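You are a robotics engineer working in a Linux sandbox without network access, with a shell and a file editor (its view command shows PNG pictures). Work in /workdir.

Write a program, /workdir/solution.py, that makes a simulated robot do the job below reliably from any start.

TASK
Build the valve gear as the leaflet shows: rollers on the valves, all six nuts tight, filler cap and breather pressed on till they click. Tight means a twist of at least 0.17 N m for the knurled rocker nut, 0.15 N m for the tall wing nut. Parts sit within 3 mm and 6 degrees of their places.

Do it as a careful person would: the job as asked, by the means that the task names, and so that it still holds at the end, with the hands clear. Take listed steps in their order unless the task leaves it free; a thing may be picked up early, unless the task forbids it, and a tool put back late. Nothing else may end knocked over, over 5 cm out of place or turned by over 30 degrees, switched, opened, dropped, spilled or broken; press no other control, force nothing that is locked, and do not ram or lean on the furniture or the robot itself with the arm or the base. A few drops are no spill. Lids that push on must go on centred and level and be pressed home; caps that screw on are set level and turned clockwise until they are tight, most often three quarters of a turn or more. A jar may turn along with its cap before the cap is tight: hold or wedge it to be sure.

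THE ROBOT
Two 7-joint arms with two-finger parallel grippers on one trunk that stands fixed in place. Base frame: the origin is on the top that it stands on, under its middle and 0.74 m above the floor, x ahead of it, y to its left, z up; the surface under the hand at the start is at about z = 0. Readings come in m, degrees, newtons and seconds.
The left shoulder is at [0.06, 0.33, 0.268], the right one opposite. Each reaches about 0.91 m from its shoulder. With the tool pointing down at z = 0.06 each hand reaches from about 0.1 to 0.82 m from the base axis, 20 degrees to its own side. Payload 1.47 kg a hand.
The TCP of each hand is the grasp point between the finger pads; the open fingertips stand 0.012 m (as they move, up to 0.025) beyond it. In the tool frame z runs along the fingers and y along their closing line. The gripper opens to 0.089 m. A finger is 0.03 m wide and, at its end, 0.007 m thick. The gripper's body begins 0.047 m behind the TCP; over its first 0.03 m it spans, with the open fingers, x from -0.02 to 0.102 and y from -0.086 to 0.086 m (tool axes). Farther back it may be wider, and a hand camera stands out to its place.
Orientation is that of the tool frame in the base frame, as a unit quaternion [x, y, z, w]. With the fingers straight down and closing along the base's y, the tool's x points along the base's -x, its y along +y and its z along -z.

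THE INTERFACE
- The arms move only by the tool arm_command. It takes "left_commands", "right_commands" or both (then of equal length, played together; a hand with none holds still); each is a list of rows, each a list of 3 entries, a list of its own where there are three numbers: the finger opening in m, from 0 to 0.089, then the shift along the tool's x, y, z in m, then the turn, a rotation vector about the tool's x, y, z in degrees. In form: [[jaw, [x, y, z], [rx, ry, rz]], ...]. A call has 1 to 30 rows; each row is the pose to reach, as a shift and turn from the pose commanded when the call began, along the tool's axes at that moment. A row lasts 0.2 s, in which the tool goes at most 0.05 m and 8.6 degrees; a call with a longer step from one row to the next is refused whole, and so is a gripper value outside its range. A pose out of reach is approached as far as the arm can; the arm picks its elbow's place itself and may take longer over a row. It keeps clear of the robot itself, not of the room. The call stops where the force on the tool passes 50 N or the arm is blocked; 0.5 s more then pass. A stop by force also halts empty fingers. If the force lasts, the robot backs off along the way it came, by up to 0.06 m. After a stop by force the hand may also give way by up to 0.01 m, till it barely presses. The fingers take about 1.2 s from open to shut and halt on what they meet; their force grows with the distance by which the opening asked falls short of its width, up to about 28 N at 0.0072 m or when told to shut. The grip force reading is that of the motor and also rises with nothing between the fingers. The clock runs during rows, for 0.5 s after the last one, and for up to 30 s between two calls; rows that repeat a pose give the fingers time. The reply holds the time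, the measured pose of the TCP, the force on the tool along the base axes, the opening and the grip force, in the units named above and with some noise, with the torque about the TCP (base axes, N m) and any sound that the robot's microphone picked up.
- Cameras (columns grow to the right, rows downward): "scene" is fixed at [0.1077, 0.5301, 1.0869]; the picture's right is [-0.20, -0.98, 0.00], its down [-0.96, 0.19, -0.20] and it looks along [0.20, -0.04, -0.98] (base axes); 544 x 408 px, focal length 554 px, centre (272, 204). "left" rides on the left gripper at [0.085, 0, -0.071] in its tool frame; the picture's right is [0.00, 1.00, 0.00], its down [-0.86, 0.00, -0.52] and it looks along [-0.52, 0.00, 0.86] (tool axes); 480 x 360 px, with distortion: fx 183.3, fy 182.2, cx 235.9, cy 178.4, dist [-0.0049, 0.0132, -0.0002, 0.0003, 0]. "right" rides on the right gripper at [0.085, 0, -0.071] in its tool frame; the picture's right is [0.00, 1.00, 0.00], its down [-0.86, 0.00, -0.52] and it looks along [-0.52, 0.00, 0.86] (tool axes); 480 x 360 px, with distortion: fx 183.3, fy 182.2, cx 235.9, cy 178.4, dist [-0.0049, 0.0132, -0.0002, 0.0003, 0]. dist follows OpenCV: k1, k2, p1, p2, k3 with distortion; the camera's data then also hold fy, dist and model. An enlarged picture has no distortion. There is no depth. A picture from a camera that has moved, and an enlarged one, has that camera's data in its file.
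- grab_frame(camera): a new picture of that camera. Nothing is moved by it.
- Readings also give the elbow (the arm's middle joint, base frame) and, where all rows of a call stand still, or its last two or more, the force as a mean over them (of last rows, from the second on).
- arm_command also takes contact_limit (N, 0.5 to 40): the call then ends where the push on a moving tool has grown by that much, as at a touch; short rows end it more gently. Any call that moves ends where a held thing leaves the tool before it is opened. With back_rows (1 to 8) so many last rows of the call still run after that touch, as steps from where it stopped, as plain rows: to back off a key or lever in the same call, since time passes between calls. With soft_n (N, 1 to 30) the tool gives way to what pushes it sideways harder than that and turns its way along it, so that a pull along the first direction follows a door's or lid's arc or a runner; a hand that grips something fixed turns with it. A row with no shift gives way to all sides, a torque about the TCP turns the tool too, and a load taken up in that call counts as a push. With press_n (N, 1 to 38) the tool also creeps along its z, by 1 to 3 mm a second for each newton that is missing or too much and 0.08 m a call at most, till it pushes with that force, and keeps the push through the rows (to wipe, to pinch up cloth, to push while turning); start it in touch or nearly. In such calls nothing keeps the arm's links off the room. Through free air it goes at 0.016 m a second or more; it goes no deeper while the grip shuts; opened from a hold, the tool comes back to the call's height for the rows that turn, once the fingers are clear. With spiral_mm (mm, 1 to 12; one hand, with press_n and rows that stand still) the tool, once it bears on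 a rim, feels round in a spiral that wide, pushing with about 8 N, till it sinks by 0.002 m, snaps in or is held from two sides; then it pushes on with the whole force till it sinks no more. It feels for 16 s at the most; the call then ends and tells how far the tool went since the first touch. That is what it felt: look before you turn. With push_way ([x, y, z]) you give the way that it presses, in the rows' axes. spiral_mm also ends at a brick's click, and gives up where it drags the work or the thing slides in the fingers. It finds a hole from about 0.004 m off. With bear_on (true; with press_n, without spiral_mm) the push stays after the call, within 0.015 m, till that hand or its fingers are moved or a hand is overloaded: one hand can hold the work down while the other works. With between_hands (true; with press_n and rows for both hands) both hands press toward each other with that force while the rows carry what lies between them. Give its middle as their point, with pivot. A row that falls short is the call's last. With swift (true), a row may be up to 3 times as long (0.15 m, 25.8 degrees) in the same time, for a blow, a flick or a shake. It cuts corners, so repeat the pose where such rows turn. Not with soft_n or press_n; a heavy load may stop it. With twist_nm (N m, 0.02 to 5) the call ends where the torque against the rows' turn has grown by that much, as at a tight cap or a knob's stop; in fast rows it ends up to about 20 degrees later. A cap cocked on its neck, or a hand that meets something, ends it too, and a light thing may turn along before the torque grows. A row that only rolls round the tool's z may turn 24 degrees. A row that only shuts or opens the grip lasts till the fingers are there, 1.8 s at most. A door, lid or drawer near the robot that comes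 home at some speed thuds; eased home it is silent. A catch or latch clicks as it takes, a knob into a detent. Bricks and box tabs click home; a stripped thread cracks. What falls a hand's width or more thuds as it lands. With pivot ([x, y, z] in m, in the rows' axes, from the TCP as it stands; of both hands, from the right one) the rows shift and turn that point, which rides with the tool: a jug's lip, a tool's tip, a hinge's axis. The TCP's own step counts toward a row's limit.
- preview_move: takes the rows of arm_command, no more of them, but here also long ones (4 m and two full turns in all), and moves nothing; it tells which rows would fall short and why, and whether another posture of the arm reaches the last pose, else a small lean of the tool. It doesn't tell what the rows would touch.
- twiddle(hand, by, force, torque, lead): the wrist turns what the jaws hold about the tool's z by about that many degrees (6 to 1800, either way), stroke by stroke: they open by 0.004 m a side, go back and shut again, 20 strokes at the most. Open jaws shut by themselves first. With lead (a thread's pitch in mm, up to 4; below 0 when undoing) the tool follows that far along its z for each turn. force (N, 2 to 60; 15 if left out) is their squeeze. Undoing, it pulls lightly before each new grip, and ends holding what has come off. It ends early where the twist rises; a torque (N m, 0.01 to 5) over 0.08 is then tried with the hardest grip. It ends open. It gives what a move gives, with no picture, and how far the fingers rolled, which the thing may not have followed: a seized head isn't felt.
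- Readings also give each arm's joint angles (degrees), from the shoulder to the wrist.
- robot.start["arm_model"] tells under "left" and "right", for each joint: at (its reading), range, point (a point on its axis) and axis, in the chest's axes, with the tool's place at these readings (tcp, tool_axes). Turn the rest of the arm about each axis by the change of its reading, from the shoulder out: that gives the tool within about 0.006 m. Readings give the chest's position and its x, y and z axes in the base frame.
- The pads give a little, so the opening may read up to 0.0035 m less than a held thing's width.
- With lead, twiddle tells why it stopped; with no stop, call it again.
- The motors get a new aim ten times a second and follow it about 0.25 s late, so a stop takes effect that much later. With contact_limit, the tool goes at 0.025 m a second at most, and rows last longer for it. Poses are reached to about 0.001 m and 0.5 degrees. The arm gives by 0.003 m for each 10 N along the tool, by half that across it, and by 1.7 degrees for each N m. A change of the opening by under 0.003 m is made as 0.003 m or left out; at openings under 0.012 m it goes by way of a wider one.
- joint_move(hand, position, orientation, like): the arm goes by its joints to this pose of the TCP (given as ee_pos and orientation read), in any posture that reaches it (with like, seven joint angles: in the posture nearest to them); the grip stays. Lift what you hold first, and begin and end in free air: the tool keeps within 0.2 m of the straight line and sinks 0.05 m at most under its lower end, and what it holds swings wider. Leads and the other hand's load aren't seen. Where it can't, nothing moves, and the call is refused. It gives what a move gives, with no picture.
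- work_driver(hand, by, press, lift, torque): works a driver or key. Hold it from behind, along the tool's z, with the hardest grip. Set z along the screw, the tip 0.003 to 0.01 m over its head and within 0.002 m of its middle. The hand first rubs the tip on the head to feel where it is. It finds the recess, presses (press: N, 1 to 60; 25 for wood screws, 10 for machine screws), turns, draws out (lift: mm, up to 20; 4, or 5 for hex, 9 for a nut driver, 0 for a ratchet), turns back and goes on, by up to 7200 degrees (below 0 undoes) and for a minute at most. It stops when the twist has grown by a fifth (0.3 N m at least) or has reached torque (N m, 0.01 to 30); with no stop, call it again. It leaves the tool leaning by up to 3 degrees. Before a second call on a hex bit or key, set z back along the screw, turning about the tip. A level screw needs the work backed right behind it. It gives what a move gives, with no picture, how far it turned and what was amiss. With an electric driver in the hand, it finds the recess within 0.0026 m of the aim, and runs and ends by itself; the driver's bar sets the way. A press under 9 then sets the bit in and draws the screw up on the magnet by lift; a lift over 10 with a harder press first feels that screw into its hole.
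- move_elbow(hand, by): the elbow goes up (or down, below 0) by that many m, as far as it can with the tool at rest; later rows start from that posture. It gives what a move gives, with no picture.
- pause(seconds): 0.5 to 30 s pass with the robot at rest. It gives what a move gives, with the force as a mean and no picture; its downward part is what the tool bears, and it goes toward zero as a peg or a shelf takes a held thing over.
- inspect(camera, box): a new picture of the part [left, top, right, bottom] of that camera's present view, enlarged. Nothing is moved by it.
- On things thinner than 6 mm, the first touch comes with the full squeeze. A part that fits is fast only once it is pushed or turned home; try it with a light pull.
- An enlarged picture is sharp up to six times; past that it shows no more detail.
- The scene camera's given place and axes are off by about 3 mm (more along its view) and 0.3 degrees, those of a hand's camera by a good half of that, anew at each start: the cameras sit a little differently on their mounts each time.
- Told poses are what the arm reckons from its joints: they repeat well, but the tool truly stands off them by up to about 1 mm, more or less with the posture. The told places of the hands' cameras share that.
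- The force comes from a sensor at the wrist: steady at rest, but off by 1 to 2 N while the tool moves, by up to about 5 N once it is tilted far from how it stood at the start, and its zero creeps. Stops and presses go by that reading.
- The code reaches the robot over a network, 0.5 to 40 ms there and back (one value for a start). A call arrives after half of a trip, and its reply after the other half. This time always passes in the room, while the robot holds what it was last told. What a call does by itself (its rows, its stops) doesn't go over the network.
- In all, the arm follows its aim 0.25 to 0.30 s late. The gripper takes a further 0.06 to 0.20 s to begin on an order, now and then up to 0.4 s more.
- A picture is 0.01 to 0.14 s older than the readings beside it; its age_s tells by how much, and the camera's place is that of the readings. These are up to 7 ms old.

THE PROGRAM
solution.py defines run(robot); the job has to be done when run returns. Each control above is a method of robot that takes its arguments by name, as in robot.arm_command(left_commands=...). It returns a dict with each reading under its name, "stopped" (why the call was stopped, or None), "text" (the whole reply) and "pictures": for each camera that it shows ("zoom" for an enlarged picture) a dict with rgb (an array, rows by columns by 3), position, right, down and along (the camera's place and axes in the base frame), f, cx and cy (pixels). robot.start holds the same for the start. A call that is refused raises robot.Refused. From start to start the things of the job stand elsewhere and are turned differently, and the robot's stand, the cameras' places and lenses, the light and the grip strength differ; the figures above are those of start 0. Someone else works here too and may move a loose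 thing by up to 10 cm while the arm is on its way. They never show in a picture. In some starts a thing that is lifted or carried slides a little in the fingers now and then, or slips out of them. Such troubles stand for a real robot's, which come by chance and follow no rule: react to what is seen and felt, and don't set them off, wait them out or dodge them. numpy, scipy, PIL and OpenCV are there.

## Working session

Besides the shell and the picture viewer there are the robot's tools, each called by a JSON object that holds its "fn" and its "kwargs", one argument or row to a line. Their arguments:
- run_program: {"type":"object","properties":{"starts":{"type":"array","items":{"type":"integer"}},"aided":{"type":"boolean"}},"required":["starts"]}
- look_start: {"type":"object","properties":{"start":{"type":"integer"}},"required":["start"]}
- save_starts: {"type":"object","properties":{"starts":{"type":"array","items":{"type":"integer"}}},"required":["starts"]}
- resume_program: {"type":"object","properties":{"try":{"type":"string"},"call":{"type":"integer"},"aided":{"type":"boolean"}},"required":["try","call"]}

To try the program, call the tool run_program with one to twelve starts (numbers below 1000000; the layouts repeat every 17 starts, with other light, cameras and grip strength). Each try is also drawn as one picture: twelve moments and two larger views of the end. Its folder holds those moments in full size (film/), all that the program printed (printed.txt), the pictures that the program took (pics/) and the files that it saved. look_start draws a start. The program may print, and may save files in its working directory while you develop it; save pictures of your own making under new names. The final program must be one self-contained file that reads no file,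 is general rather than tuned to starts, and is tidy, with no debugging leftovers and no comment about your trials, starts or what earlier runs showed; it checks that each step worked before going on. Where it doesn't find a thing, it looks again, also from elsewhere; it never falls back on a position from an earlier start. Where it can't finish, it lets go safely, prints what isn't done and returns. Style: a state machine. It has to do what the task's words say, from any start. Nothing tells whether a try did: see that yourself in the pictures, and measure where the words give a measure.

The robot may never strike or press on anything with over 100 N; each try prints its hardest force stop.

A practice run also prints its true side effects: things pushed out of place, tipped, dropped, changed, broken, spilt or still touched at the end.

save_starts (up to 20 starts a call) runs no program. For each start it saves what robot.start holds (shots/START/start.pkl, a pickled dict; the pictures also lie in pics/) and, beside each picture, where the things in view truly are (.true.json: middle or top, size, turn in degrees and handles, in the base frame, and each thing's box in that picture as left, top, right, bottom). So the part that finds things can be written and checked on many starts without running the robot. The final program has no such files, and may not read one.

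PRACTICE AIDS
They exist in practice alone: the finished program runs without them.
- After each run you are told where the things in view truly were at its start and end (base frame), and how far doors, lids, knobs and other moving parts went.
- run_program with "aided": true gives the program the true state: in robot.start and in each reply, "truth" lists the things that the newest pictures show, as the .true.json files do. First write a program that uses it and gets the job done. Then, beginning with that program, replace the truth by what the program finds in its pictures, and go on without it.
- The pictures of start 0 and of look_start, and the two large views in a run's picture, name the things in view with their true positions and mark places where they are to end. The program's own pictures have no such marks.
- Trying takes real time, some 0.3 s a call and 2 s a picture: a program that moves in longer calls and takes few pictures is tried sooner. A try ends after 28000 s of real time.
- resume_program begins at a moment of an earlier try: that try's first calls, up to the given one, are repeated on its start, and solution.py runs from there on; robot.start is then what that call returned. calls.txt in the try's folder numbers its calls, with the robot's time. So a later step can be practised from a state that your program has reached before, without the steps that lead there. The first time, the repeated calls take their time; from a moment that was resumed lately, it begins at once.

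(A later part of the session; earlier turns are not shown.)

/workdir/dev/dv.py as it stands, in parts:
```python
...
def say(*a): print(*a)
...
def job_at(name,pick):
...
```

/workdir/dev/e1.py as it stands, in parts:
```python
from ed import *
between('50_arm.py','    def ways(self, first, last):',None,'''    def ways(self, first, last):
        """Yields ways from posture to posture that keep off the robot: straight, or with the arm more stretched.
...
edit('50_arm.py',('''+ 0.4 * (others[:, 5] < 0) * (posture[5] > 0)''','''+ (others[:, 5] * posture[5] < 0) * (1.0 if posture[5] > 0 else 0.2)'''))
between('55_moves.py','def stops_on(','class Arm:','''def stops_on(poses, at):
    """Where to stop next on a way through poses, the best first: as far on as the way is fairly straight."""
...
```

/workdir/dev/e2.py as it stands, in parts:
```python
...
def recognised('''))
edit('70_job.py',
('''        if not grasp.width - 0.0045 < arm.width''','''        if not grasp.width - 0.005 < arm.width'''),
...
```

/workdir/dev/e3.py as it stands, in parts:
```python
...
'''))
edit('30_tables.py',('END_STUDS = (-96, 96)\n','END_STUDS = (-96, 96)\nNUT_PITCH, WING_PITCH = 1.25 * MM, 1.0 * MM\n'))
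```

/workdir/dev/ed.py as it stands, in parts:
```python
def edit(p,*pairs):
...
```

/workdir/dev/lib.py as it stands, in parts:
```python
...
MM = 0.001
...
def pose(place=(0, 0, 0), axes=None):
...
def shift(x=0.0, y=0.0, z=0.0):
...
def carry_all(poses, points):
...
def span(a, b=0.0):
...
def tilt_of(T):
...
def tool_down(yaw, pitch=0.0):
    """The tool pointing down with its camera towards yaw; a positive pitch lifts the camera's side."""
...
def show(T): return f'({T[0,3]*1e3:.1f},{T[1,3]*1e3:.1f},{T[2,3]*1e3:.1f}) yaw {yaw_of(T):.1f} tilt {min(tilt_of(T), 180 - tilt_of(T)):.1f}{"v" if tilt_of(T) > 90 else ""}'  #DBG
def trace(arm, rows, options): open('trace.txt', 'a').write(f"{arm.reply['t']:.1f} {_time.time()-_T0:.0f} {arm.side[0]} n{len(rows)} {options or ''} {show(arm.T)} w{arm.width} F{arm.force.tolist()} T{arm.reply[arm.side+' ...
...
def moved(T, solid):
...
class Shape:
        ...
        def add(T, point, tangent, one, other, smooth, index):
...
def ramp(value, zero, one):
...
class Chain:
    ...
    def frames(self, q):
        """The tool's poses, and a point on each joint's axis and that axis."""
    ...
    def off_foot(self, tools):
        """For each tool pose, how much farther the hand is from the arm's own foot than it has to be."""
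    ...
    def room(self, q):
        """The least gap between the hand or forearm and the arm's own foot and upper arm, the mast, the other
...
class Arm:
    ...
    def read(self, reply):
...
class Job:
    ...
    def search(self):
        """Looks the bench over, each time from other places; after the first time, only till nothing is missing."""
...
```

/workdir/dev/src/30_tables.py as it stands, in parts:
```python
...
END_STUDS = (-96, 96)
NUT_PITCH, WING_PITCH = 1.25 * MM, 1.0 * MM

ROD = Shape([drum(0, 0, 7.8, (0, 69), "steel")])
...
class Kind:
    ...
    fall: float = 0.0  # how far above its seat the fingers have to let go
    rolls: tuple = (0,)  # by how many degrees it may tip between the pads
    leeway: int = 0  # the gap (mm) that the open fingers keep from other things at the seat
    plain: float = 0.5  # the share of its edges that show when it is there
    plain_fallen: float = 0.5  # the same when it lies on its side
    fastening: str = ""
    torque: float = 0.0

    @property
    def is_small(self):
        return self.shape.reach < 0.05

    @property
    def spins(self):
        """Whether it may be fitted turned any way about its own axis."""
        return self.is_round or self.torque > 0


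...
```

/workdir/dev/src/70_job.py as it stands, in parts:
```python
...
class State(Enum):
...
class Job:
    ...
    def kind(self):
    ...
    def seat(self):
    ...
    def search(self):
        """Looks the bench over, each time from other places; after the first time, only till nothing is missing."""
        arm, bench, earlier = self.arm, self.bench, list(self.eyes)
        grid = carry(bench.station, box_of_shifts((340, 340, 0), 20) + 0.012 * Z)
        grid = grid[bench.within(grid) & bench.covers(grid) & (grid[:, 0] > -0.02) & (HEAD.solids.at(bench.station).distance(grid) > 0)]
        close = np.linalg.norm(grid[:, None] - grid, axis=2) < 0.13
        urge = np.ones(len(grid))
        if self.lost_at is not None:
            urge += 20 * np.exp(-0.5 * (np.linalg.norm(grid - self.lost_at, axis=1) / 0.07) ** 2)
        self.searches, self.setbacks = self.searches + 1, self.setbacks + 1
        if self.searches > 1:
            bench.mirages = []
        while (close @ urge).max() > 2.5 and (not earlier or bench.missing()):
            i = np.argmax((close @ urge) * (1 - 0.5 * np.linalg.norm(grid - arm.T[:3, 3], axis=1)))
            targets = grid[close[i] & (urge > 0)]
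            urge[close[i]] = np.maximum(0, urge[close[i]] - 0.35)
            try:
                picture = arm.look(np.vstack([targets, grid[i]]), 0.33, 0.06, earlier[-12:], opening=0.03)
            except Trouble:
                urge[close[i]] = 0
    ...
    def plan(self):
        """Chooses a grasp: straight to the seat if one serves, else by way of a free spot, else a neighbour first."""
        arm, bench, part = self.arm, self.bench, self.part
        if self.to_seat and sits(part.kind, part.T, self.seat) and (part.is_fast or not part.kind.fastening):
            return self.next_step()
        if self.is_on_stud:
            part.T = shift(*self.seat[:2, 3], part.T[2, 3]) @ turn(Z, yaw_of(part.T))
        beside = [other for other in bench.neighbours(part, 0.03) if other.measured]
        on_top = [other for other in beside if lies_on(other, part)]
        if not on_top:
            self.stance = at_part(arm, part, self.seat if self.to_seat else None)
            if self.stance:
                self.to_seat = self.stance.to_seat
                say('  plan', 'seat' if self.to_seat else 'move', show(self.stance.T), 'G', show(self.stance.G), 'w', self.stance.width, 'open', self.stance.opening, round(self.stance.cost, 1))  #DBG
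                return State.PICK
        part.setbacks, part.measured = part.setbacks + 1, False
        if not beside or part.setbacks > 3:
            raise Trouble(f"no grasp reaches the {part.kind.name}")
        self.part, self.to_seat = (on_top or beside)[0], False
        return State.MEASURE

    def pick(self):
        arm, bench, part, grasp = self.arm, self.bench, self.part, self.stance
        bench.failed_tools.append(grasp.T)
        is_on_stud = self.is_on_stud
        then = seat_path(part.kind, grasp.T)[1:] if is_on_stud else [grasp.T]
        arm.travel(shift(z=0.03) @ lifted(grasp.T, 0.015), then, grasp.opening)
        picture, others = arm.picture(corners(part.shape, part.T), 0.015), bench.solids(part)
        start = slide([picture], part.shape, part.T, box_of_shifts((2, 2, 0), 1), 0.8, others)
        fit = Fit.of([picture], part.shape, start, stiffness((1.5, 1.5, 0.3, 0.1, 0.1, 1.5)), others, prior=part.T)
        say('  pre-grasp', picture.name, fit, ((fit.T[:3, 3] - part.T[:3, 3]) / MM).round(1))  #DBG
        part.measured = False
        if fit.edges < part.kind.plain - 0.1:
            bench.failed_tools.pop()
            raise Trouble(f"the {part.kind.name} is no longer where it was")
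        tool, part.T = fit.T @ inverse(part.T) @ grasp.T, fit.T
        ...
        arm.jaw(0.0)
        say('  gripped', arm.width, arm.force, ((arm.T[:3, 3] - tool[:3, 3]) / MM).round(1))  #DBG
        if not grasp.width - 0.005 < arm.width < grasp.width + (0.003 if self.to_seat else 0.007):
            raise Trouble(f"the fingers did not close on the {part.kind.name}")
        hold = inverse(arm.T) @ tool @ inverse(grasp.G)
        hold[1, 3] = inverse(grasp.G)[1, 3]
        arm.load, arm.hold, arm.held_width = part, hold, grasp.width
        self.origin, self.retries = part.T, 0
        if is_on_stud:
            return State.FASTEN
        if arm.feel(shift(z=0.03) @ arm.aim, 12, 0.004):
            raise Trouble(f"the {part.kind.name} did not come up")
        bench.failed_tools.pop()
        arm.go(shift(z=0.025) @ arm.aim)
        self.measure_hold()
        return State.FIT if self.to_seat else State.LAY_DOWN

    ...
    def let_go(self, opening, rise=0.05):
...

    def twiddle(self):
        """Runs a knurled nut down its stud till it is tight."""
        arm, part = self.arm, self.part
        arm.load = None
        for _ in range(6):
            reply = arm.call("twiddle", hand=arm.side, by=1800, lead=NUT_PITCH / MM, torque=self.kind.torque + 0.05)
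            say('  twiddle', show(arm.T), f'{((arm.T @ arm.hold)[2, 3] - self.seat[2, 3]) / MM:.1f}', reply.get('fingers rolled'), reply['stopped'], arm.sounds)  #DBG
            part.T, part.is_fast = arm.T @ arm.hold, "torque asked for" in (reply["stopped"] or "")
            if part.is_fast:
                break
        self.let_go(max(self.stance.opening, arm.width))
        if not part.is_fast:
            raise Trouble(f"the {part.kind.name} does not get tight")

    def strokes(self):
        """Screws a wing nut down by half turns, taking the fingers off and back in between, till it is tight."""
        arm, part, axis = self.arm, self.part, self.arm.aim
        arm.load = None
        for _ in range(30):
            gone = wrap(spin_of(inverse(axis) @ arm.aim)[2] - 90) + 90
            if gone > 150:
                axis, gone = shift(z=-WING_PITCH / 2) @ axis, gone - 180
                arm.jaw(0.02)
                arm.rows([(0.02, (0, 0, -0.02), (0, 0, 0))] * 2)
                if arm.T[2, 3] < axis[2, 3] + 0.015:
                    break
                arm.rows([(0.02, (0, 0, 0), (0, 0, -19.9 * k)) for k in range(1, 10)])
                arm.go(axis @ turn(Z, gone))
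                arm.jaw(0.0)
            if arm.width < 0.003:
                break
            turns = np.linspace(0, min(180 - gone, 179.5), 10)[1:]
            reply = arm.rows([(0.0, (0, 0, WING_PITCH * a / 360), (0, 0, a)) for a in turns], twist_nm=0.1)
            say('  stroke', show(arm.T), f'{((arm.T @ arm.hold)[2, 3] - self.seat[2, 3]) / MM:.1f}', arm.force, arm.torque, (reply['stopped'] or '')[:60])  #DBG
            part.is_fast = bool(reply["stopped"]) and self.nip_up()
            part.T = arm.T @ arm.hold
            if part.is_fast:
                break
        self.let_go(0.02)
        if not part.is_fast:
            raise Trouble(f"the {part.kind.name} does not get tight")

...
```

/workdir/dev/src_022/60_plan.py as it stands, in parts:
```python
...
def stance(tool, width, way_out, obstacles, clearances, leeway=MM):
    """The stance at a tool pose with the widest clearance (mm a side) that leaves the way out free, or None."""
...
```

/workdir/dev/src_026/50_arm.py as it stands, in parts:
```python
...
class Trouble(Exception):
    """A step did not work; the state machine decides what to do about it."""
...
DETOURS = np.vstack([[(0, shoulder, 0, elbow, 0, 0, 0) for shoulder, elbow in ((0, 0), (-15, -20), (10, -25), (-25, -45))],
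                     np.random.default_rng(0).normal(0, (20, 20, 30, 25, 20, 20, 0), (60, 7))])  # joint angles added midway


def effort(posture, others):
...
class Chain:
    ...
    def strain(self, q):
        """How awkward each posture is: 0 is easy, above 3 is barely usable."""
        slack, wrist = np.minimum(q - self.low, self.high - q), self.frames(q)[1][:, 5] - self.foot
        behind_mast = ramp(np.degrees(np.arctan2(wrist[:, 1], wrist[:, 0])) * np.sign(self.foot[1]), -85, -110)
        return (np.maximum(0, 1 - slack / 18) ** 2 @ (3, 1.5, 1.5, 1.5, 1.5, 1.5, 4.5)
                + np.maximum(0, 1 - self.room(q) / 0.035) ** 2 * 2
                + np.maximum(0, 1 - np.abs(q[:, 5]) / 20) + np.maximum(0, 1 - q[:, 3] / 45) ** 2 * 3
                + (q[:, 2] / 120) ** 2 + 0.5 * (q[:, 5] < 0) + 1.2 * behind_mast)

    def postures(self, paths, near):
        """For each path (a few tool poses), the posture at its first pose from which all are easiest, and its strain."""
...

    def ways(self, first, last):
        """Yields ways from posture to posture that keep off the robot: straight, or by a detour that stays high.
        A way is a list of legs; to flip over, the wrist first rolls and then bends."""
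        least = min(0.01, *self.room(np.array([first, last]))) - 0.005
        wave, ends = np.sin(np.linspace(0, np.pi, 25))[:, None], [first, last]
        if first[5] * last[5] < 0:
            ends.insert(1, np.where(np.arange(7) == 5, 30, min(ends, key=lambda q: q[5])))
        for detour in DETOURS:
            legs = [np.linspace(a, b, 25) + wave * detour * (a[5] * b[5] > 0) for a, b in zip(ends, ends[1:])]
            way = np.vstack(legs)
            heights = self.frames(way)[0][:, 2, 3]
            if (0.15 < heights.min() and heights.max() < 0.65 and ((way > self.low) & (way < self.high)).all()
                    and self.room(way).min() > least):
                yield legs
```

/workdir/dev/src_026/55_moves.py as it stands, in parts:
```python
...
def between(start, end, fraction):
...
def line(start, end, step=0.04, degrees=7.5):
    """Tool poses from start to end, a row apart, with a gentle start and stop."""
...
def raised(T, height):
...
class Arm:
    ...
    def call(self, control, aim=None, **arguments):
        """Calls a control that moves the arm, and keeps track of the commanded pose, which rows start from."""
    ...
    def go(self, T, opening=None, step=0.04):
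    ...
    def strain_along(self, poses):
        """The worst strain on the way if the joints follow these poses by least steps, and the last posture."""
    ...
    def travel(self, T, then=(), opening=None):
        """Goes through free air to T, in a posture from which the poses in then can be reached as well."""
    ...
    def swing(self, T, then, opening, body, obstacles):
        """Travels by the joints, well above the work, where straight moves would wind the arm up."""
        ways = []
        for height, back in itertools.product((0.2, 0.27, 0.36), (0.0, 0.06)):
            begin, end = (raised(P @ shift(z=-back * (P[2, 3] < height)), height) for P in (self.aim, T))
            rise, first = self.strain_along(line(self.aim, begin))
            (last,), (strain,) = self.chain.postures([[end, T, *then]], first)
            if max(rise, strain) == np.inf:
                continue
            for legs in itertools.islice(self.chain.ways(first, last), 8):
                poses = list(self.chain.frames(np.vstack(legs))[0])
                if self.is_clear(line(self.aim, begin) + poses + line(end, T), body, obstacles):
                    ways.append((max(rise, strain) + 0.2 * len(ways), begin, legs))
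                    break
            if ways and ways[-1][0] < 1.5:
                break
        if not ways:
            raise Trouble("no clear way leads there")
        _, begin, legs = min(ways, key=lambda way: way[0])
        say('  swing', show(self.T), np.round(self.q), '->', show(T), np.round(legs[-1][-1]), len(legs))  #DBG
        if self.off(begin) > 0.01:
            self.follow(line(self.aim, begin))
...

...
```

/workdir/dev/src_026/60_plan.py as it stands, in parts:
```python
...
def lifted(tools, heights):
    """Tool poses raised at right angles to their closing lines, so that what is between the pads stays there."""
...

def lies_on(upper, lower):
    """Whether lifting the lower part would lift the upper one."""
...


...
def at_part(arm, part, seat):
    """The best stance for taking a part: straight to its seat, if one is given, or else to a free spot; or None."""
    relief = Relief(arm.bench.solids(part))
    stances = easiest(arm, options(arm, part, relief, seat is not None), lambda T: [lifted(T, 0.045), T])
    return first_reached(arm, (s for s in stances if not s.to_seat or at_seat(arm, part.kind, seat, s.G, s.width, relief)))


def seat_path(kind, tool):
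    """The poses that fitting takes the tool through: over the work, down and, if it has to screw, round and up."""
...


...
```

```bash
cd /workdir; cat > /tmp/short.py <<'EOF'
import re,sys,glob
for d in sorted(glob.glob(f'/workdir/runs/{sys.argv[1]}*')):
    log=open(d+'/log.txt').read().split('\n'); tr=[l for l in open(d+'/trace.txt').read().split('\n') if l[:1].isdigit()]
    for i,l in enumerate(log):
        if 'fell short' in l:
            nxt=next((m for m in log[i+1:] if re.match(r'\d+ cpu',m)),None)
            if not nxt: continue
            t=float(nxt.split()[0]); c=[x for x in tr if float(x.split()[0])<=t+0.5][-2:]
            print('##',d.split('/')[-1],l[:70],'|',nxt)
            for x in c[-1:]:
                x=re.sub(r' F\[.*?\] T\[.*?\]','',x); print('    ',x[:330])
EOF
python3 /tmp/short.py 026
```

```text
## 026_start86 TROUBLE PICK the arm fell short by 0.064 m: stopped in row 6 (left han | 264 cpu47 RECOVER 16 pushrod guide
     263.6 274 l n7  (138.3,242.9,135.2) yaw 174.0 tilt 23.2v w0.07 q[55, -10, -26, 153, -174, -58, 20] stops so far: 1 | stopped in row 6 (left hand): the arm was blocked (arm near the robot's body); the commanded pose is now the measured one
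## 026_start86 TROUBLE PICK the arm fell short by 0.030 m: None | 272 cpu48 RECOVER 16 pushrod guide
     272.5 280 l n6  (143.8,242.0,101.2) yaw 173.9 tilt 23.0v w0.07 q[40, -2, -13, 153, -171, -51, 13] stops so far: 1
## 026_start86 TROUBLE PICK the arm fell short by 0.033 m: None | 282 cpu49 RECOVER 16 pushrod guide
     281.9 286 l n4  (150.6,211.8,224.6) yaw -102.5 tilt 5.0v w0.07 q[30, -41, 13, 150, -172, -65, 115] stops so far: 1
## 026_start86 view failed the arm fell short by 0.024 m: None | 1745 cpu143 IDENTIFY 6 gasket
     1744.9 1239 l n2  (247.3,445.6,215.9) yaw -50.9 tilt 12.1v w0.03 q[-18, -58, -22, 161, -7, 74, -79] stops so far: 1
## 026_start89 TROUBLE FIT the arm fell short by 0.041 m: None | 535 cpu98 RECOVER 14 rocker
     535.2 491 l n4  (241.5,382.4,177.7) yaw -180.0 tilt 22.6v w0.0208 q[-67, -47, 12, 165, -145, -54, -77] 
## 026_start89 TROUBLE FIT the arm fell short by 0.043 m: None | 543 cpu98 RECOVER 14 rocker
     543.4 497 l n4  (240.9,383.6,179.3) yaw 179.6 tilt 22.6v w0.0208 q[-58, -45, 7, 163, -150, -51, -69] 
## 026_start89 TROUBLE PICK the arm fell short by 0.100 m: None | 961 cpu124 RECOVER 9 knurled nut
     961.0 766 l n6  (126.4,405.0,179.7) yaw 73.8 tilt 33.5v w0.0295 q[-91, -50, 26, 162, 16, 101, -8] 
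## 026_start89 TROUBLE PICK the arm fell short by 0.101 m: None | 969 cpu125 RECOVER 9 knurled nut
     969.1 771 l n6  (124.9,413.3,177.2) yaw 88.7 tilt 33.6v w0.0335 q[-94, -48, 19, 162, 16, 99, 1] 
## 026_start89 TROUBLE PICK the arm fell short by 0.034 m: None | 1222 cpu130 RECOVER 8 knurled nut
     1222.1 940 l n6  (126.8,409.0,109.1) yaw 74.1 tilt 22.6v w0.0344 q[21, -25, -71, 156, 164, -55, -138] 
## 026_start89 TROUBLE PICK the arm fell short by 0.102 m: None | 1455 cpu137 RECOVER 7 knurled nut
     1454.7 1090 l n6  (125.5,412.5,178.0) yaw 88.6 tilt 33.7v w0.0344 q[-71, -46, -1, 163, 8, 96, 15] 
## 026_start89 TROUBLE PICK the arm fell short by 0.102 m: None | 1465 cpu137 RECOVER 7 knurled nut
     1464.8 1097 l n6  (121.3,415.2,175.6) yaw -76.1 tilt 44.7v w0.0344 q[-16, -80, -66, 159, -22, 104, -107] 
## 026_start91 TROUBLE PICK the arm fell short by 0.018 m: stopped in row 7 (left han | 332 cpu59 RECOVER 15 pushrod guide
     332.2 324 l n7  (185.3,304.2,93.1) yaw -128.7 tilt 23.1v w0.0659 q[-18, -3, -1, 156, -164, -48, 19] stops so far: 1 | stopped in row 7 (left hand): the arm was blocked (arm near the robot's body); the commanded pose is now the measured one
## 026_start92 TROUBLE PICK the arm fell short by 0.029 m: None | 1188 cpu93 RECOVER 7 knurled nut
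     1188.5 899 l n6  (166.9,376.4,104.2) yaw 67.5 tilt 33.7v w0.0297 q[-44, -35, -3, 170, 10, 77, 17] 
```

```bash
cd /workdir; cat > /tmp/bd.py <<'EOF'
from dv import *
import re
job,d=job_at('026_start87',lambda S:S[3]); ch=job.arm.chain
Q=[];B=[]
for dd in sorted(glob.glob('/workdir/runs/02[2-6]_*')):
    log=open(dd+'/log.txt').read().split('\n'); tr=[l for l in open(dd+'/trace.txt').read().split('\n') if l[:1].isdigit() and l.split()[2]=='l']
    qs=[(float(l.split()[0]),eval(re.search(r' q(\[.*?\])',l).group(1)),l) for l in tr]
    Q+=[q for _,q,_ in qs]
    for i,l in enumerate(log):
        if 'TROUBLE' in l and 'fell short' in l and ('None' in l or 'near the robot' in l):
            nxt=next((m for m in log[i+1:] if re.match(r'\d+ cpu',m)),None)
            if nxt:
                t=float(nxt.split()[0]); B.append((dd.split('/')[-1],[x for x in qs if x[0]<=t+0.5][-1][1]))
Q=np.unique(np.array(Q,float),axis=0); print(len(Q),len(B))
pickle.dump((Q,B),open('/workdir/dev/bound.pkl','wb'))
def feats(q):
    T,P,A=ch.frames(q); sh,el,wr=P[:,1],P[:,3],P[:,5]
    pts={'wrist':wr,'fa30':wr+0.3*(el-wr),'fl':carry_all(T,np.array([(0,0,-0.25)]))[:,0],'t190':carry_all(T,np.array([(0,0,-0.19)]))[:,0],'t130':carry_all(T,np.array([(0,0,-0.13)]))[:,0],'t70':carry_all(T,np.array([(0,0,-0.07)]))[:,0],'cam':carry_all(T,np.array([(0.085,0,-0.075)]))[:,0],'tcp':T[:,:3,3]}
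    def seg(p,a,b):
        l=b-a; t=np.clip(((p-a)*l).sum(1)/((l*l).sum(1)+1e-9),0,1); return np.linalg.norm(p-a-t[:,None]*l,axis=1)
    foot=np.tile(ch.foot,(len(q),1)); F={}
    for k,p in pts.items():
        F[k+'-sh']=seg(p,sh,sh); F[k+'-foot']=seg(p,foot,foot+0.2*Z); F[k+'-up']=seg(p,sh+0.3*(el-sh),el)
    F['off']=ch.off_foot(T); F['room']=ch.room(q); F['lim']=np.minimum(q-ch.low,ch.high-q).min(1)/1000
    return F
FQ=feats(Q); seen=set()
for k,v in FQ.items(): print(k,(np.percentile(v,[0,0.1,1,5])*1000).round())
for name,q in B:
    if tuple(np.round(np.array(q)/6)) in seen: continue
    seen.add(tuple(np.round(np.array(q)/6)))
    f=feats(np.array([q],float)); r=sorted(((FQ[k]<f[k][0]).mean()*100,k,round(f[k][0]*1000)) for k in f)
    print(name,q,'room',round(f['room'][0]*1000),'off',round(f['off'][0]*1000),[(round(a,2),k,v) for a,k,v in r[:4]])
EOF
./py /tmp/bd.py
```

```text
17213 52
wrist-sh [134. 144. 170. 191.]
wrist-foot [156. 172. 199. 227.]
wrist-up [176. 181. 197. 209.]
fa30-sh [115. 124. 145. 162.]
fa30-foot [168. 181. 197. 218.]
fa30-up [ 94. 101. 119. 134.]
fl-sh [125. 132. 172. 232.]
fl-foot [145. 160. 199. 263.]
fl-up [141. 145. 169. 251.]
t190-sh [123. 128. 163. 212.]
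t190-foot [126. 134. 177. 232.]
t190-up [156. 167. 187. 254.]
t130-sh [134. 141. 167. 200.]
t130-foot [122. 126. 163. 208.]
t130-up [155. 172. 202. 250.]
t70-sh [124. 135. 166. 197.]
t70-foot [122. 126. 148. 191.]
t70-up [151. 176. 212. 256.]
cam-sh [ 90. 103. 127. 161.]
cam-foot [ 87.  96. 116. 157.]
cam-up [103. 129. 180. 222.]
tcp-sh [109. 129. 156. 207.]
tcp-foot [ 95. 103. 126. 174.]
tcp-up [122. 171. 220. 273.]
off [-8.  4. 13. 41.]
room [-100.  -75.   -6.   15.]
lim [-1.  0.  5. 10.]
022_start38 [-74, -73, 27, 162, 27, 89, 174] room 14 off 39 [(np.float64(0.19), 'lim', 1), (np.float64(0.54), 'cam-sh', 119), (np.float64(0.58), 'cam-up', 170), (np.float64(3.48), 'cam-foot', 148)]
022_start38 [-64, -68, 25, 168, 24, 78, 176] room 13 off 31 [(np.float64(0.0), 'lim', -1), (np.float64(0.49), 'cam-sh', 118), (np.float64(1.44), 'cam-up', 188), (np.float64(1.73), 'cam-foot', 129)]
024_start52 [-8, -60, 29, 156, 22, 100, 172] room 10 off 41 [(np.float64(0.28), 'cam-up', 146), (np.float64(0.42), 'cam-sh', 115), (np.float64(0.45), 'lim', 3), (np.float64(1.19), 'tcp-sh', 160)]
024_start59 [73, 24, 5, 96, -6, 113, 84] room 30 off 249 [(np.float64(10.14), 'room', 30), (np.float64(18.67), 'tcp-up', 329), (np.float64(48.49), 'cam-up', 375), (np.float64(49.55), 't70-up', 351)]
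024_start67 [-45, -69, 98, 39, -3, 148, 98] room -1 off 346 [(np.float64(0.61), 'tcp-up', 210), (np.float64(1.41), 'room', -1), (np.float64(3.44), 't70-up', 246), (np.float64(12.33), 'cam-up', 256)]
024_start67 [-18, -43, 90, 42, -5, 133, 33] room -12 off 403 [(np.float64(0.72), 'room', -12), (np.float64(5.41), 'tcp-up', 277), (np.float64(15.87), 't70-up', 296), (np.float64(44.58), 't130-up', 324)]
025_start69 [56, -12, -25, 152, -175, -60, 23] room -15 off 3 [(np.float64(0.01), 'cam-sh', 90), (np.float64(0.06), 'lim', 0), (np.float64(0.08), 'off', 3), (np.float64(0.23), 'cam-up', 142)]
025_start69 [40, -3, -13, 154, -171, -51, 14] room 2 off 2 [(np.float64(0.0), 'cam-foot', 87), (np.float64(0.06), 'off', 2), (np.float64(0.19), 'cam-sh', 107), (np.float64(0.49), 'tcp-foot', 117)]
025_start69 [30, -41, 13, 150, -171, -65, 114] room 15 off 26 [(np.float64(0.23), 't130-up', 182), (np.float64(0.26), 't70-sh', 148), (np.float64(0.45), 't70-up', 193), (np.float64(0.62), 'lim', 4)]
025_start69 [9, -21, -86, 156, -8, 82, -159] room 25 off 26 [(np.float64(0.17), 'tcp-foot', 106), (np.float64(1.21), 'cam-foot', 119), (np.float64(1.71), 'cam-up', 192), (np.float64(1.81), 'cam-sh', 137)]
025_start69 [34, -62, -105, 151, -44, 94, -132] room 25 off 37 [(np.float64(0.17), 'tcp-foot', 106), (np.float64(1.2), 'cam-foot', 119), (np.float64(2.11), 't70-foot', 163), (np.float64(2.74), 'cam-up', 206)]
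025_start72 [76, -116, -49, 165, -55, 125, -176] room 39 off 39 [(np.float64(0.0), 'lim', -1), (np.float64(0.26), 'cam-up', 144), (np.float64(0.62), 't70-up', 201), (np.float64(0.83), 'tcp-up', 216)]
026_start86 [55, -10, -26, 153, -174, -58, 20] room -15 off 0 [(np.float64(0.0), 'cam-sh', 90), (np.float64(0.02), 'off', 0), (np.float64(0.04), 'cam-foot', 94), (np.float64(0.19), 'lim', 1)]
026_start86 [30, -41, 13, 150, -172, -65, 115] room 14 off 25 [(np.float64(0.2), 't130-up', 181), (np.float64(0.24), 't70-sh', 147), (np.float64(0.43), 't70-up', 192), (np.float64(0.45), 'lim', 3)]
026_start89 [-67, -47, 12, 165, -145, -54, -77] room 2 off 4 [(np.float64(0.03), 'cam-foot', 92), (np.float64(0.04), 't190-up', 164), (np.float64(0.1), 'off', 4), (np.float64(0.17), 't130-sh', 145)]
026_start89 [-58, -45, 7, 163, -150, -51, -69] room 3 off 7 [(np.float64(0.13), 'cam-foot', 96), (np.float64(0.17), 't190-up', 169), (np.float64(0.21), 'cam-sh', 108), (np.float64(0.26), 't130-sh', 148)]
026_start89 [-91, -50, 26, 162, 16, 101, -8] room 7 off 7 [(np.float64(0.0), 'tcp-foot', 95), (np.float64(0.12), 't70-sh', 137), (np.float64(0.13), 'tcp-sh', 132), (np.float64(0.26), 'off', 7)]
026_start89 [-94, -48, 19, 162, 16, 99, 1] room 4 off 4 [(np.float64(0.14), 'off', 4), (np.float64(0.16), 'tcp-foot', 106), (np.float64(0.2), 't70-sh', 143), (np.float64(0.27), 'tcp-sh', 139)]
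026_start89 [21, -25, -71, 156, 164, -55, -138] room 9 off 9 [(np.float64(0.05), 'tcp-foot', 102), (np.float64(0.16), 't70-foot', 127), (np.float64(0.46), 'off', 9), (np.float64(0.48), 't130-up', 189)]
026_start89 [-71, -46, -1, 163, 8, 96, 15] room 1 off 1 [(np.float64(0.05), 'off', 1), (np.float64(0.09), 'tcp-foot', 103), (np.float64(0.16), 't70-sh', 141), (np.float64(0.24), 'tcp-sh', 137)]
026_start89 [-16, -80, -66, 159, -22, 104, -107] room -5 off -5 [(np.float64(0.01), 'off', -5), (np.float64(0.06), 'cam-sh', 102), (np.float64(0.18), 'tcp-foot', 106), (np.float64(0.28), 't70-sh', 149)]
026_start91 [-18, -3, -1, 156, -164, -48, 19] room 7 off 7 [(np.float64(0.27), 'off', 7), (np.float64(0.78), 't70-foot', 143), (np.float64(0.87), 'cam-foot', 114), (np.float64(0.9), 't130-foot', 159)]
026_start92 [-44, -35, -3, 170, 10, 77, 17] room 7 off 7 [(np.float64(0.28), 'off', 7), (np.float64(0.45), 'tcp-foot', 116), (np.float64(0.99), 't70-foot', 147), (np.float64(1.6), 't130-foot', 177)]
```

```bash
cd /workdir; sed -n 280,297p runs/026_start87/log.txt | cut -c1-230; grep -n -B14 "does not get tight" runs/026_start88/log.txt | cut -c1-230; grep -h "  twiddle" runs/026_*/log.txt | awk '{print $7, $8, $9, $10, $11, $12, $13}' | sort -n | head -70
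```

```text
  pre-grasp 442 <(351.1,31.6,-0.2) yaw -28.3 tilt 0.3 m91 e0.68 t0.89> [ 0.3 -0.9 -0.2]
  gripped 0.0227 [ 0.  -0.2  0.1] [ 0.3 -0.2  0.3]
  true 
  hold 449 <(351.3,32.2,54.5) yaw -28.3 tilt 0.4 m82 e0.65 t0.84> [-0.8 -0.3  0. ] [-0.   0.1  0. ] <(351.4,32.7,53.4) yaw -28.4 tilt 1.7 m86 e0.68 t0.84> [-1.4 -0.3  1.1] [0.1 1.5 0.1]
776 cpu92 FIT 9 knurled nut
  true 
  hold 453 <(240.4,22.6,111.8) yaw 44.9 tilt 0.1 m83 e0.60 t0.91> [ 0.1 -0.2  0.3] [-0.  0.  0.] <(238.8,23.0,109.5) yaw 44.8 tilt 1.5 m96 e0.68 t0.95> [-1.6 -0.2  2.6] [-0.2  1.5  0.1]
  head <(240.0,42.7,-0.6) yaw -0.2 tilt 0.1 m577 e0.58 t0.67> [-0.4 -0.1 -0.8] error 0.6
  lowered 0 to 11.4 [ 0.  -0.1  0.8] [0.16, 0.04, 0.01] stopped in row 7 (left hand): the force on the tool changed by as much as was asked; the commanded pose now lies on the row's line, as far along as the tool got
  spiral_mm to 7.7 stopped in row 5 (left hand): it sank and bears again, or is held from two sides; the commanded pose is now the measured one [ 0.5 -1.   0.3]
792 cpu93 FASTEN 9 knurled nut
  twiddle (240.4,22.5,127.9) yaw 144.7 tilt 0.7v 2.2 1100.0 None 
  twiddle (239.8,23.0,123.8) yaw 144.7 tilt 0.6v -1.9 900.0 None 
  twiddle (240.2,21.8,134.4) yaw -155.5 tilt 0.7v 8.7 134.0 the grip shut on nothing 
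  twiddle (240.4,21.6,134.8) yaw -155.5 tilt 0.7v 9.1 0.0 the jaws are shut, and hold nothing 
  twiddle (240.4,21.6,134.8) yaw -155.5 tilt 0.7v 9.1 0.0 the jaws are shut, and hold nothing 
  twiddle (240.4,21.6,134.8) yaw -155.5 tilt 0.7v 9.1 0.0 the jaws are shut, and hold nothing 
TROUBLE FASTEN the knurled nut does not get tight
287-  hold 442 <(171.4,511.1,56.2) yaw 12.4 tilt 0.4 m88 e0.64 t0.92> [-1.1  0.1  0.2] [-0.   0.1 -0. ] <(171.8,511.7,55.2) yaw 12.3 tilt 2.1 m98 e0.70 t0.95> [-1.7  0.2  1.3] [-0.5  1.8  0.1]
288-902 cpu98 FIT 8 knurled nut
289-  swing (170.8,510.5,87.7) yaw -137.5 tilt 0.3v [ -18.  -59.  -52.  174.  -49.   63. -161.] -> (289.9,513.6,195.8) yaw 44.8 tilt 0.5v [-38. -34.   0. 152.  -0.  62.   7.] 1
290-  true 
291-  hold 448 <(288.7,512.5,112.2) yaw -164.7 tilt 0.2 m87 e0.63 t0.92> [-0.  -0.1  0.2] [-0.  0.  0.] <(287.7,511.6,110.4) yaw -165.0 tilt 1.1 m98 e0.70 t0.94> [-1.4 -0.3  2. ] [-0.1  1.2  0.3]
292-  head <(289.1,492.8,0.8) yaw -0.3 tilt 0.3 m524 e0.55 t0.66> [ 0.3 -0.2  0.4] error 1.0
293-  lowered 0 to 10.6 [-0.5 -0.1 -0.9] [0.04, -0.05, 0.01] stopped in row 7 (left hand): the force on the tool changed by as much as was asked; the commanded pose now lies on the row's line, as far along as the tool got
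294-917 cpu99 FASTEN 8 knurled nut
295-  twiddle (290.8,512.5,138.4) yaw -68.0 tilt 1.3v 12.3 879.0 the grip shut on nothing 
296-  twiddle (291.2,512.8,138.4) yaw -68.0 tilt 1.2v 12.3 0.0 the jaws are shut, and hold nothing 
297-  twiddle (291.2,512.8,138.4) yaw -68.0 tilt 1.2v 12.3 0.0 the jaws are shut, and hold nothing 
298-  twiddle (291.2,512.8,138.4) yaw -68.0 tilt 1.2v 12.3 0.0 the jaws are shut, and hold nothing 
299-  twiddle (291.2,512.8,138.4) yaw -68.0 tilt 1.2v 12.3 0.0 the jaws are shut, and hold nothing 
300-  twiddle (291.2,512.8,138.4) yaw -68.0 tilt 1.2v 12.3 0.0 the jaws are shut, and hold nothing 
301:TROUBLE FASTEN the knurled nut does not get tight
-4.1 900.0 None    
-2.8 182.0 the twist at the wrist
-2.2 132.0 the twist at the wrist
-1.9 900.0 None    
-1.4 890.0 None    
-0.6 133.0 the twist at the wrist
-0.6 420.0 None    
-0.4 457.0 the twist at the wrist
-0.2 31.0 the twist at the wrist
-0.2 890.0 None    
-0.1 362.0 the twist at the wrist
-0.1 415.0 the twist at the wrist
-0.1 900.0 None    
-0.1 900.0 None    
0.0 900.0 None    
0.1 132.0 the twist at the wrist
0.2 1.0 the twist at the wrist
0.2 85.0 the twist at the wrist
0.2 900.0 None    
0.2 920.0 None    
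0.5 1120.0 None    
0.5 133.0 the twist at the wrist
0.5 2.0 the twist at the wrist
0.5 900.0 None    
0.6 184.0 the twist at the wrist
0.7 386.0 the twist at the wrist
0.8 132.0 the twist at the wrist
0.8 385.0 the twist at the wrist
0.9 890.0 None    
1.2 135.0 the twist at the wrist
1.4 133.0 the twist at the wrist
1.4 364.0 the twist at the wrist
1.5 1210.0 None    
1.5 900.0 None    
1.5 900.0 None    
1.6 1150.0 None    
1.6 900.0 None    
1.7 134.0 the twist at the wrist
1.7 387.0 the twist at the wrist
1.7 900.0 None    
1.8 900.0 None    
1.9 900.0 None    
2.0 1080.0 None    
2.0 1100.0 None    
2.0 413.0 the twist at the wrist
2.2 1100.0 None    
2.2 890.0 None    
2.3 337.0 the twist at the wrist
2.4 317.0 the twist at the wrist
2.4 363.0 the twist at the wrist
2.5 1210.0 None    
2.6 377.0 the twist at the wrist
2.7 900.0 None    
2.8 1170.0 None    
2.9 1130.0 None    
2.9 1180.0 None    
2.9 363.0 the twist at the wrist
3.0 307.0 the twist at the wrist
3.0 362.0 the twist at the wrist
3.1 387.0 the twist at the wrist
3.2 900.0 None    
3.3 1130.0 None    
3.3 720.0 None    
3.4 1100.0 None    
3.5 720.0 None    
3.5 890.0 None    
3.5 900.0 None    
3.6 900.0 None    
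3.6 900.0 None    
3.7 900.0 None    
```

```bash
cd /workdir; grep -h "  twiddle" runs/02[4-6]_*/log.txt | grep "torque asked" | sed 's/[(),]/ /g' | awk '{print $4, $9, $10}' | sort -n | awk '{printf "%s/%s/%s  ", $1,$2,$3} END {print ""}'; grep -h "  twiddle" runs/02[4-6]_*/log.txt | grep -v "torque asked" | grep -v None | cut -c1-140 | sort | uniq -c; grep -B8 -A3 -h " -2.8 182.0" runs/026_*/log.txt | cut -c1-200; grep -B8 -A3 -h " -4.1 900.0" runs/026_*/log.txt | cut -c1-200; grep -h "twiddle" runs/026_start88/calls.txt | head -3
```

```text
122.5/-2.9/132.0  122.6/-2.8/182.0  122.8/-2.4/182.0  123.7/-2.0/183.0  124.2/-1.3/183.0  124.2/-2.2/132.0  124.3/-1.4/134.0  124.4/-0.6/1058.0  124.7/-1.2/11.0  125.1/-0.4/457.0  125.1/-0.7/132.0  125.2/-0.1/362.0  125.2/-0.9/133.0  125.3/0.1/132.0  125.4/-0.2/31.0  125.4/-0.3/183.0  125.4/-0.6/133.0  125.4/0.0/37.0  125.4/0.5/363.0  125.4/0.9/109.0  125.5/0.1/134.0  125.5/0.2/85.0  125.5/0.4/132.0  125.6/0.3/388.0  125.7/-0.8/243.0  125.8/-0.1/415.0  125.8/1.4/1.0  125.9/-0.3/159.0  125.9/-1.0/134.0  125.9/0.4/385.0  125.9/0.5/2.0  125.9/0.5/391.0  125.9/0.6/184.0  126.0/-0.1/392.0  126.0/0.2/1.0  126.0/0.2/132.0  126.0/0.6/411.0  126.0/0.8/132.0  126.1/0.1/133.0  126.1/0.5/134.0  126.1/0.7/386.0  126.1/0.8/385.0  126.1/0.8/667.0  126.2/-0.5/439.0  126.3/-0.1/253.0  126.3/0.3/1030.0  126.3/1.2/135.0  126.3/1.3/132.0  126.4/0.3/183.0  126.4/1.1/978.0  126.5/0.8/413.0  126.8/0.5/133.0  126.8/0.8/161.0  126.8/0.9/233.0  126.9/1.5/41.0  127.1/1.4/364.0  127.1/2.1/544.0  127.2/0.6/132.0  127.2/1.7/116.0  127.4/1.9/85.0  127.4/2.0/413.0  127.5/1.4/133.0  127.5/1.7/387.0  127.8/2.2/242.0  127.8/2.4/363.0  127.8/2.6/377.0  127.8/2.7/363.0  127.9/1.7/134.0  127.9/2.3/337.0  128.1/2.2/363.0  128.2/2.6/386.0  128.2/2.9/543.0  128.3/2.4/320.0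  128.3/2.5/419.0  128.4/3.1/387.0  128.6/2.9/363.0  128.7/3.0/307.0  129.2/3.0/362.0  129.4/4.3/422.0  129.5/3.2/363.0  129.5/4.3/387.0  129.6/4.1/362.0  129.7/4.3/363.0  129.9/-0.5/132.0  130.2/5.0/386.0  130.3/2.4/317.0  130.4/5.3/182.0  130.6/5.1/136.0  131.4/6.0/233.0  
      1   twiddle (239.3,421.6,128.0) yaw 37.9 tilt 1.0v 1.7 2.0 the arm has no room for the strokes 
      1   twiddle (239.4,422.0,127.9) yaw 37.8 tilt 1.1v 1.6 45.0 the arm has no room for the strokes 
      1   twiddle (240.2,21.8,134.4) yaw -155.5 tilt 0.7v 8.7 134.0 the grip shut on nothing 
      1   twiddle (240.2,423.0,132.1) yaw 38.1 tilt 0.4v 5.7 505.0 the arm has no room for the strokes 
      3   twiddle (240.4,21.6,134.8) yaw -155.5 tilt 0.7v 9.1 0.0 the jaws are shut, and hold nothing 
      1   twiddle (290.8,512.5,138.4) yaw -68.0 tilt 1.3v 12.3 879.0 the grip shut on nothing 
      5   twiddle (291.2,512.8,138.4) yaw -68.0 tilt 1.2v 12.3 0.0 the jaws are shut, and hold nothing 
541 cpu82 FIT 10 knurled nut
  true 
  hold 382 <(290.7,331.2,112.7) yaw -75.0 tilt 0.2 m99 e0.67 t1.00> [-0.3 -0.   0.1] [ 0.   0.1 -0. ] <(290.5,331.5,112.6) yaw -74.8 tilt 2.0 m104 e0.71 t1.00> [ 0.1 -0.1  0.2] [ 0.2  2.2 -0.2]
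  head <(289.8,391.5,0.0) yaw 0.2 tilt 0.3 m345 e0.73 t0.69> [-0.9 -0.4 -0.2] error 0.9
  lowered 0 to 7.8 [0.3 0.5 0. ] [-0.02, -0.01, -0.02] stopped in row 8 (left hand): the force on the tool changed by as much as was asked; the commanded pose now lies on the row's line, as far along 
553 cpu83 FASTEN 10 knurled nut
  twiddle (290.9,332.4,126.9) yaw 154.7 tilt 0.7v 1.5 1210.0 None 
  twiddle (289.7,332.6,121.3) yaw 153.5 tilt 1.0v -4.1 900.0 None 
  twiddle (290.5,331.9,122.6) yaw -58.9 tilt 0.7v -2.8 182.0 the twist at the wrist rose to the torque asked for 
733 cpu83 CHECK 10 knurled nut
  check [393] <(291.0,331.2,95.2) yaw 121.9 tilt 2.5 m103 e0.74 t0.95> [ 0.3 -0.8  0.8] 
733 cpu83 CHOOSE 9 
  hold 378 <(151.9,642.8,55.9) yaw 11.2 tilt 0.1 m99 e0.72 t0.93> [-0.1 -0.1  0.2] [-0.1  0.1 -0. ] <(152.2,643.0,55.2) yaw 11.3 tilt 1.4 m104 e0.75 t0.93> [-0.3 -0.   0.9] [-0.7  1.4 -0.1]
541 cpu82 FIT 10 knurled nut
  true 
  hold 382 <(290.7,331.2,112.7) yaw -75.0 tilt 0.2 m99 e0.67 t1.00> [-0.3 -0.   0.1] [ 0.   0.1 -0. ] <(290.5,331.5,112.6) yaw -74.8 tilt 2.0 m104 e0.71 t1.00> [ 0.1 -0.1  0.2] [ 0.2  2.2 -0.2]
  head <(289.8,391.5,0.0) yaw 0.2 tilt 0.3 m345 e0.73 t0.69> [-0.9 -0.4 -0.2] error 0.9
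  lowered 0 to 7.8 [0.3 0.5 0. ] [-0.02, -0.01, -0.02] stopped in row 8 (left hand): the force on the tool changed by as much as was asked; the commanded pose now lies on the row's line, as far along 
553 cpu83 FASTEN 10 knurled nut
  twiddle (290.9,332.4,126.9) yaw 154.7 tilt 0.7v 1.5 1210.0 None 
  twiddle (289.7,332.6,121.3) yaw 153.5 tilt 1.0v -4.1 900.0 None 
  twiddle (290.5,331.9,122.6) yaw -58.9 tilt 0.7v -2.8 182.0 the twist at the wrist rose to the torque asked for 
733 cpu83 CHECK 10 knurled nut
  check [393] <(291.0,331.2,95.2) yaw 121.9 tilt 2.5 m103 e0.74 t0.95> [ 0.3 -0.8  0.8] 
337 596.2 s twiddle
338 656.1 s twiddle
339 680.4 s twiddle
```

```bash
cd /workdir/dev; cat > /tmp/e.py <<'EOF'
from ed import *
edit('30_tables.py',("NUT_PITCH, WING_PITCH = 1.25 * MM, 1.0 * MM\n","NUT_PITCH, NUT_THREAD, WING_PITCH = 1.25 * MM, 8 * MM, 1.0 * MM\n"))
between('70_job.py','    def twiddle(self):','    def strokes(self):','''    def twiddle(self):
        """Runs a knurled nut down its stud till it is tight, setting the hand to the nut's height now and then."""
        arm, part, bottom = self.arm, self.part, self.seat[2, 3]
        arm.load, height = None, min(part.T[2, 3] - bottom, NUT_THREAD)
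        for _ in range(12):
            reply = arm.call("twiddle", hand=arm.side, by=540, lead=NUT_PITCH / MM, torque=self.kind.torque + 0.05)
            say('  twiddle', show(arm.T), f'{((arm.T @ arm.hold)[2, 3] - self.seat[2, 3]) / MM:.1f}', reply.get('fingers rolled'), reply['stopped'], arm.sounds, arm.width)  #DBG
            height = max(0.0, height - NUT_PITCH * reply["fingers rolled"] / 360)
            part.T = pose((*part.T[:2, 3], bottom + height), part.T[:3, :3])
            part.is_fast = "torque asked for" in (reply["stopped"] or "")
            if reply["stopped"]:
                break
            arm.go(shift(z=part.T[2, 3] - (arm.T @ arm.hold)[2, 3]) @ arm.aim, arm.width)
        self.let_go(max(self.stance.opening, arm.width))
        if not part.is_fast:
            raise Trouble(f"the {part.kind.name} does not get tight")

''')
edit('70_job.py',
("""    @property
    def is_on_stud(self):
        \"\"\"Whether the chosen part is a nut that is on its stud already.\"\"\"
        T = self.part.T
        return self.to_seat and self.kind.torque > 0 and span(T[:2, 3], self.seat[:2, 3]) < 0.003 and tilt_of(T) < 12

""","""    @property
    def goal(self):
        \"\"\"The chosen part's seat, or None if it is only to be moved.\"\"\"
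        return self.seat if self.to_seat else None

"""),
("""        if self.is_on_stud:
            part.T = shift""","""        if is_on_stud(part, self.goal):
            part.T = shift"""),
("at_part(arm, part, self.seat if self.to_seat else None)","at_part(arm, part, self.goal)"),
("""        is_on_stud = self.is_on_stud
        then = seat_path(part.kind, grasp.T)[1:] if is_on_stud else [grasp.T]
        arm.travel(shift(z=0.03) @ lifted(grasp.T, 0.015), then, grasp.opening)
""","""        stays, (above, *then) = is_on_stud(part, self.goal), pick_path(part, self.goal, grasp.T)
        arm.travel(above, then, grasp.opening)
"""),
("""        if is_on_stud:
            return State.FASTEN""","""        if stays:
            return State.FASTEN"""),
("""self.setbacks + 1
            return State.MEASURE
        return State.CHECK""","""self.setbacks + 1
            return State.CHOOSE
        return State.CHECK"""))
edit('60_plan.py',
("""def lies_on(upper, lower):""","""def is_on_stud(part, seat):
    \"\"\"Whether a part is a nut that is on the stud of its seat already.\"\"\"
    return seat is not None and part.kind.torque > 0 and span(part.T[:2, 3], seat[:2, 3]) < 0.003 and tilt_of(part.T) < 12


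def lies_on(upper, lower):"""),
("lambda T: [lifted(T, 0.045), T])","lambda T: pick_path(part, seat, T))"),
("""def seat_path(kind, tool):""","""def pick_path(part, seat, tool):
    \"\"\"The poses that taking a part leads the tool through; a nut that is on its stud is screwed on from there.\"\"\"
    strokes = seat_path(part.kind, tool)[2:] if is_on_stud(part, seat) else []
    return [shift(z=0.03) @ lifted(tool, 0.015), tool, *strokes]


def seat_path(kind, tool):"""))
edit('50_arm.py',
("""(60, 7))])  # joint angles added midway
""","""(60, 7))])  # joint angles added midway
ASIDES = [(swing, -back, 0, back / 2, 0, 0, 0) for back in (0, 35) for swing in (0, -45, 45, -90)]  # where else to flip
"""),
("""        return (np.maximum(0, 1 - slack / 18) ** 2 @ (3, 1.5, 1.5, 1.5, 1.5, 1.5, 4.5)
                + np.maximum(0, 1 - self.room(q) / 0.035) ** 2 * 2
""","""        room = self.room(q)
        return (np.maximum(0, 1 - slack / 18) ** 2 @ (3, 1.5, 1.5, 1.5, 1.5, 1.5, 4.5)
                + np.maximum(0, 1 - room / 0.035) ** 2 * 2 + ramp(room, 0.015, 0.0)
"""))
between('50_arm.py','    def ways(self, first, last):',None,'''    def ways(self, first, last):
        """Yields ways from posture to posture that keep off the robot: straight, or by a detour that stays high.
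        A way is a list of legs; to flip over, the wrist first rolls and then bends, where there is room for that."""
        least = min(0.01, *self.room(np.array([first, last]))) - 0.005
        wave, routes = np.sin(np.linspace(0, np.pi, 25))[:, None], [[first, last]]

        def is_free(way):
            heights = self.frames(way)[0][:, 2, 3]
            return (0.15 < heights.min() and heights.max() < 0.65 and ((way > self.low) & (way < self.high)).all()
                    and self.room(way).min() > least)

        if first[5] * last[5] < 0:
            bent = min(first, last, key=lambda q: q[5]) + ASIDES
            flips = [(np.where(np.arange(7) == 5, 30, q), q)[::1 if first[5] > 0 else -1] for q in bent]
            routes = [[first, *flip, last] for flip in flips if is_free(np.linspace(*flip, 25))]
        for detour, route in itertools.product(DETOURS, routes):
            legs = [np.linspace(a, b, 25) + wave * detour * (a[5] > 0 < b[5] or len(route) == 2)
                    for a, b in zip(route, route[1:]) if span(a, b) > 0]
            if legs and is_free(np.vstack(legs)):
                yield legs
''')
edit('55_moves.py',
("""            if max(rise, strain) == np.inf:
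                continue
""","""            cost = max(rise, strain) + self.chain.strain(last[None])[0] + 0.2 * len(ways)
            if cost == np.inf:
                continue
"""),
("ways.append((max(rise, strain) + 0.2 * len(ways), begin, legs))","ways.append((cost, begin, legs))"),
("ways[-1][0] < 1.5:","ways[-1][0] < 2:"),
("itertools.product((0.2, 0.27, 0.36), (0.0, 0.06))","itertools.product((0.2, 0.27, 0.36), (0.0, 0.06, 0.11))"))
EOF
PYTHONPATH=. python3 /tmp/e.py; cd ..; ./py /tmp/f1.py; cat > /tmp/f2.py <<'EOF'
from dv import *
job,d=job_at('026_start87',lambda S:[s for s in S if s['state']=='MEASURE' and s['t']>1039][0])
arm=job.arm; ch=arm.chain
begin=raised(arm.aim,0.2); rise,first=arm.strain_along(line(arm.aim,begin))
end=shift(0.35,0.1,0.2)@tool_down(180); (last,),(s,)=ch.postures([[end]],first)
t=time.time()
for legs in itertools.islice(ch.ways(first,last),4): print([l[-1].round().tolist() for l in legs])
print(time.time()-t)
for legs in itertools.islice(ch.ways(last,first),4): print([l[-1].round().tolist() for l in legs])
EOF
./py /tmp/f2.py
```

```text
[  39.6   28.5  -15.   111.7 -139.9  -49.6 -122.1] (354.3,38.5,80.8) yaw 60.6 tilt 22.3v (651.7,42.8,-0.1) yaw -0.1 tilt 0.1
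0.2 0.5253485607309016 [  45.   19.  -19.  104. -148.  -64. -108.] room -0.085 z 0.18 0.33 x 0.35 0.71
[  38.  -17.    0.  139.    0.   58. -142.] 1.5734607440474831e-10
   room -0.085 z 0.2 0.34 x 0.35 0.71
92
0.27 0.528120512907616 [  47.   16.  -20.   95. -151.  -73. -102.] room -0.091 z 0.25 0.46 x 0.35 0.71
[  38.  -21.    0.  131.    0.   70. -142.] 6.892971323028235e-11
   room -0.091 z 0.27 0.47 x 0.35 0.71
74
0.36 0.9908993206967373 [  47.   16.  -21.   79. -152.  -87.  -95.] room -0.085 z 0.35 0.62 x 0.35 0.71
[  38.  -21.    0.  116.    0.   85. -142.] 4.9134976940232456e-12
   room -0.085 z 0.36 0.64 x 0.35 0.71
11
[[-45.0, 19.0, -19.0, 104.0, -148.0, -64.0, -108.0], [-45.0, 19.0, -19.0, 104.0, -148.0, 30.0, -108.0], [38.0, -17.0, 0.0, 139.0, 0.0, 58.0, -142.0]]
[[45.0, -16.0, -19.0, 121.0, -148.0, -64.0, -108.0], [45.0, -16.0, -19.0, 121.0, -148.0, 30.0, -108.0], [38.0, -17.0, 0.0, 139.0, 0.0, 58.0, -142.0]]
[[-0.0, -16.0, -19.0, 121.0, -148.0, -64.0, -108.0], [-0.0, -16.0, -19.0, 121.0, -148.0, 30.0, -108.0], [38.0, -17.0, 0.0, 139.0, 0.0, 58.0, -142.0]]
[[-45.0, -16.0, -19.0, 121.0, -148.0, -64.0, -108.0], [-45.0, -16.0, -19.0, 121.0, -148.0, 30.0, -108.0], [38.0, -17.0, 0.0, 139.0, 0.0, 58.0, -142.0]]
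0.020044326782226562
[[-45.0, 19.0, -19.0, 104.0, -148.0, 30.0, -108.0], [-45.0, 19.0, -19.0, 104.0, -148.0, -64.0, -108.0], [45.0, 19.0, -19.0, 104.0, -148.0, -64.0, -108.0]]
[[45.0, -16.0, -19.0, 121.0, -148.0, 30.0, -108.0], [45.0, -16.0, -19.0, 121.0, -148.0, -64.0, -108.0], [45.0, 19.0, -19.0, 104.0, -148.0, -64.0, -108.0]]
[[-0.0, -16.0, -19.0, 121.0, -148.0, 30.0, -108.0], [-0.0, -16.0, -19.0, 121.0, -148.0, -64.0, -108.0], [45.0, 19.0, -19.0, 104.0, -148.0, -64.0, -108.0]]
[[-45.0, -16.0, -19.0, 121.0, -148.0, 30.0, -108.0], [-45.0, -16.0, -19.0, 121.0, -148.0, -64.0, -108.0], [45.0, 19.0, -19.0, 104.0, -148.0, -64.0, -108.0]]
```

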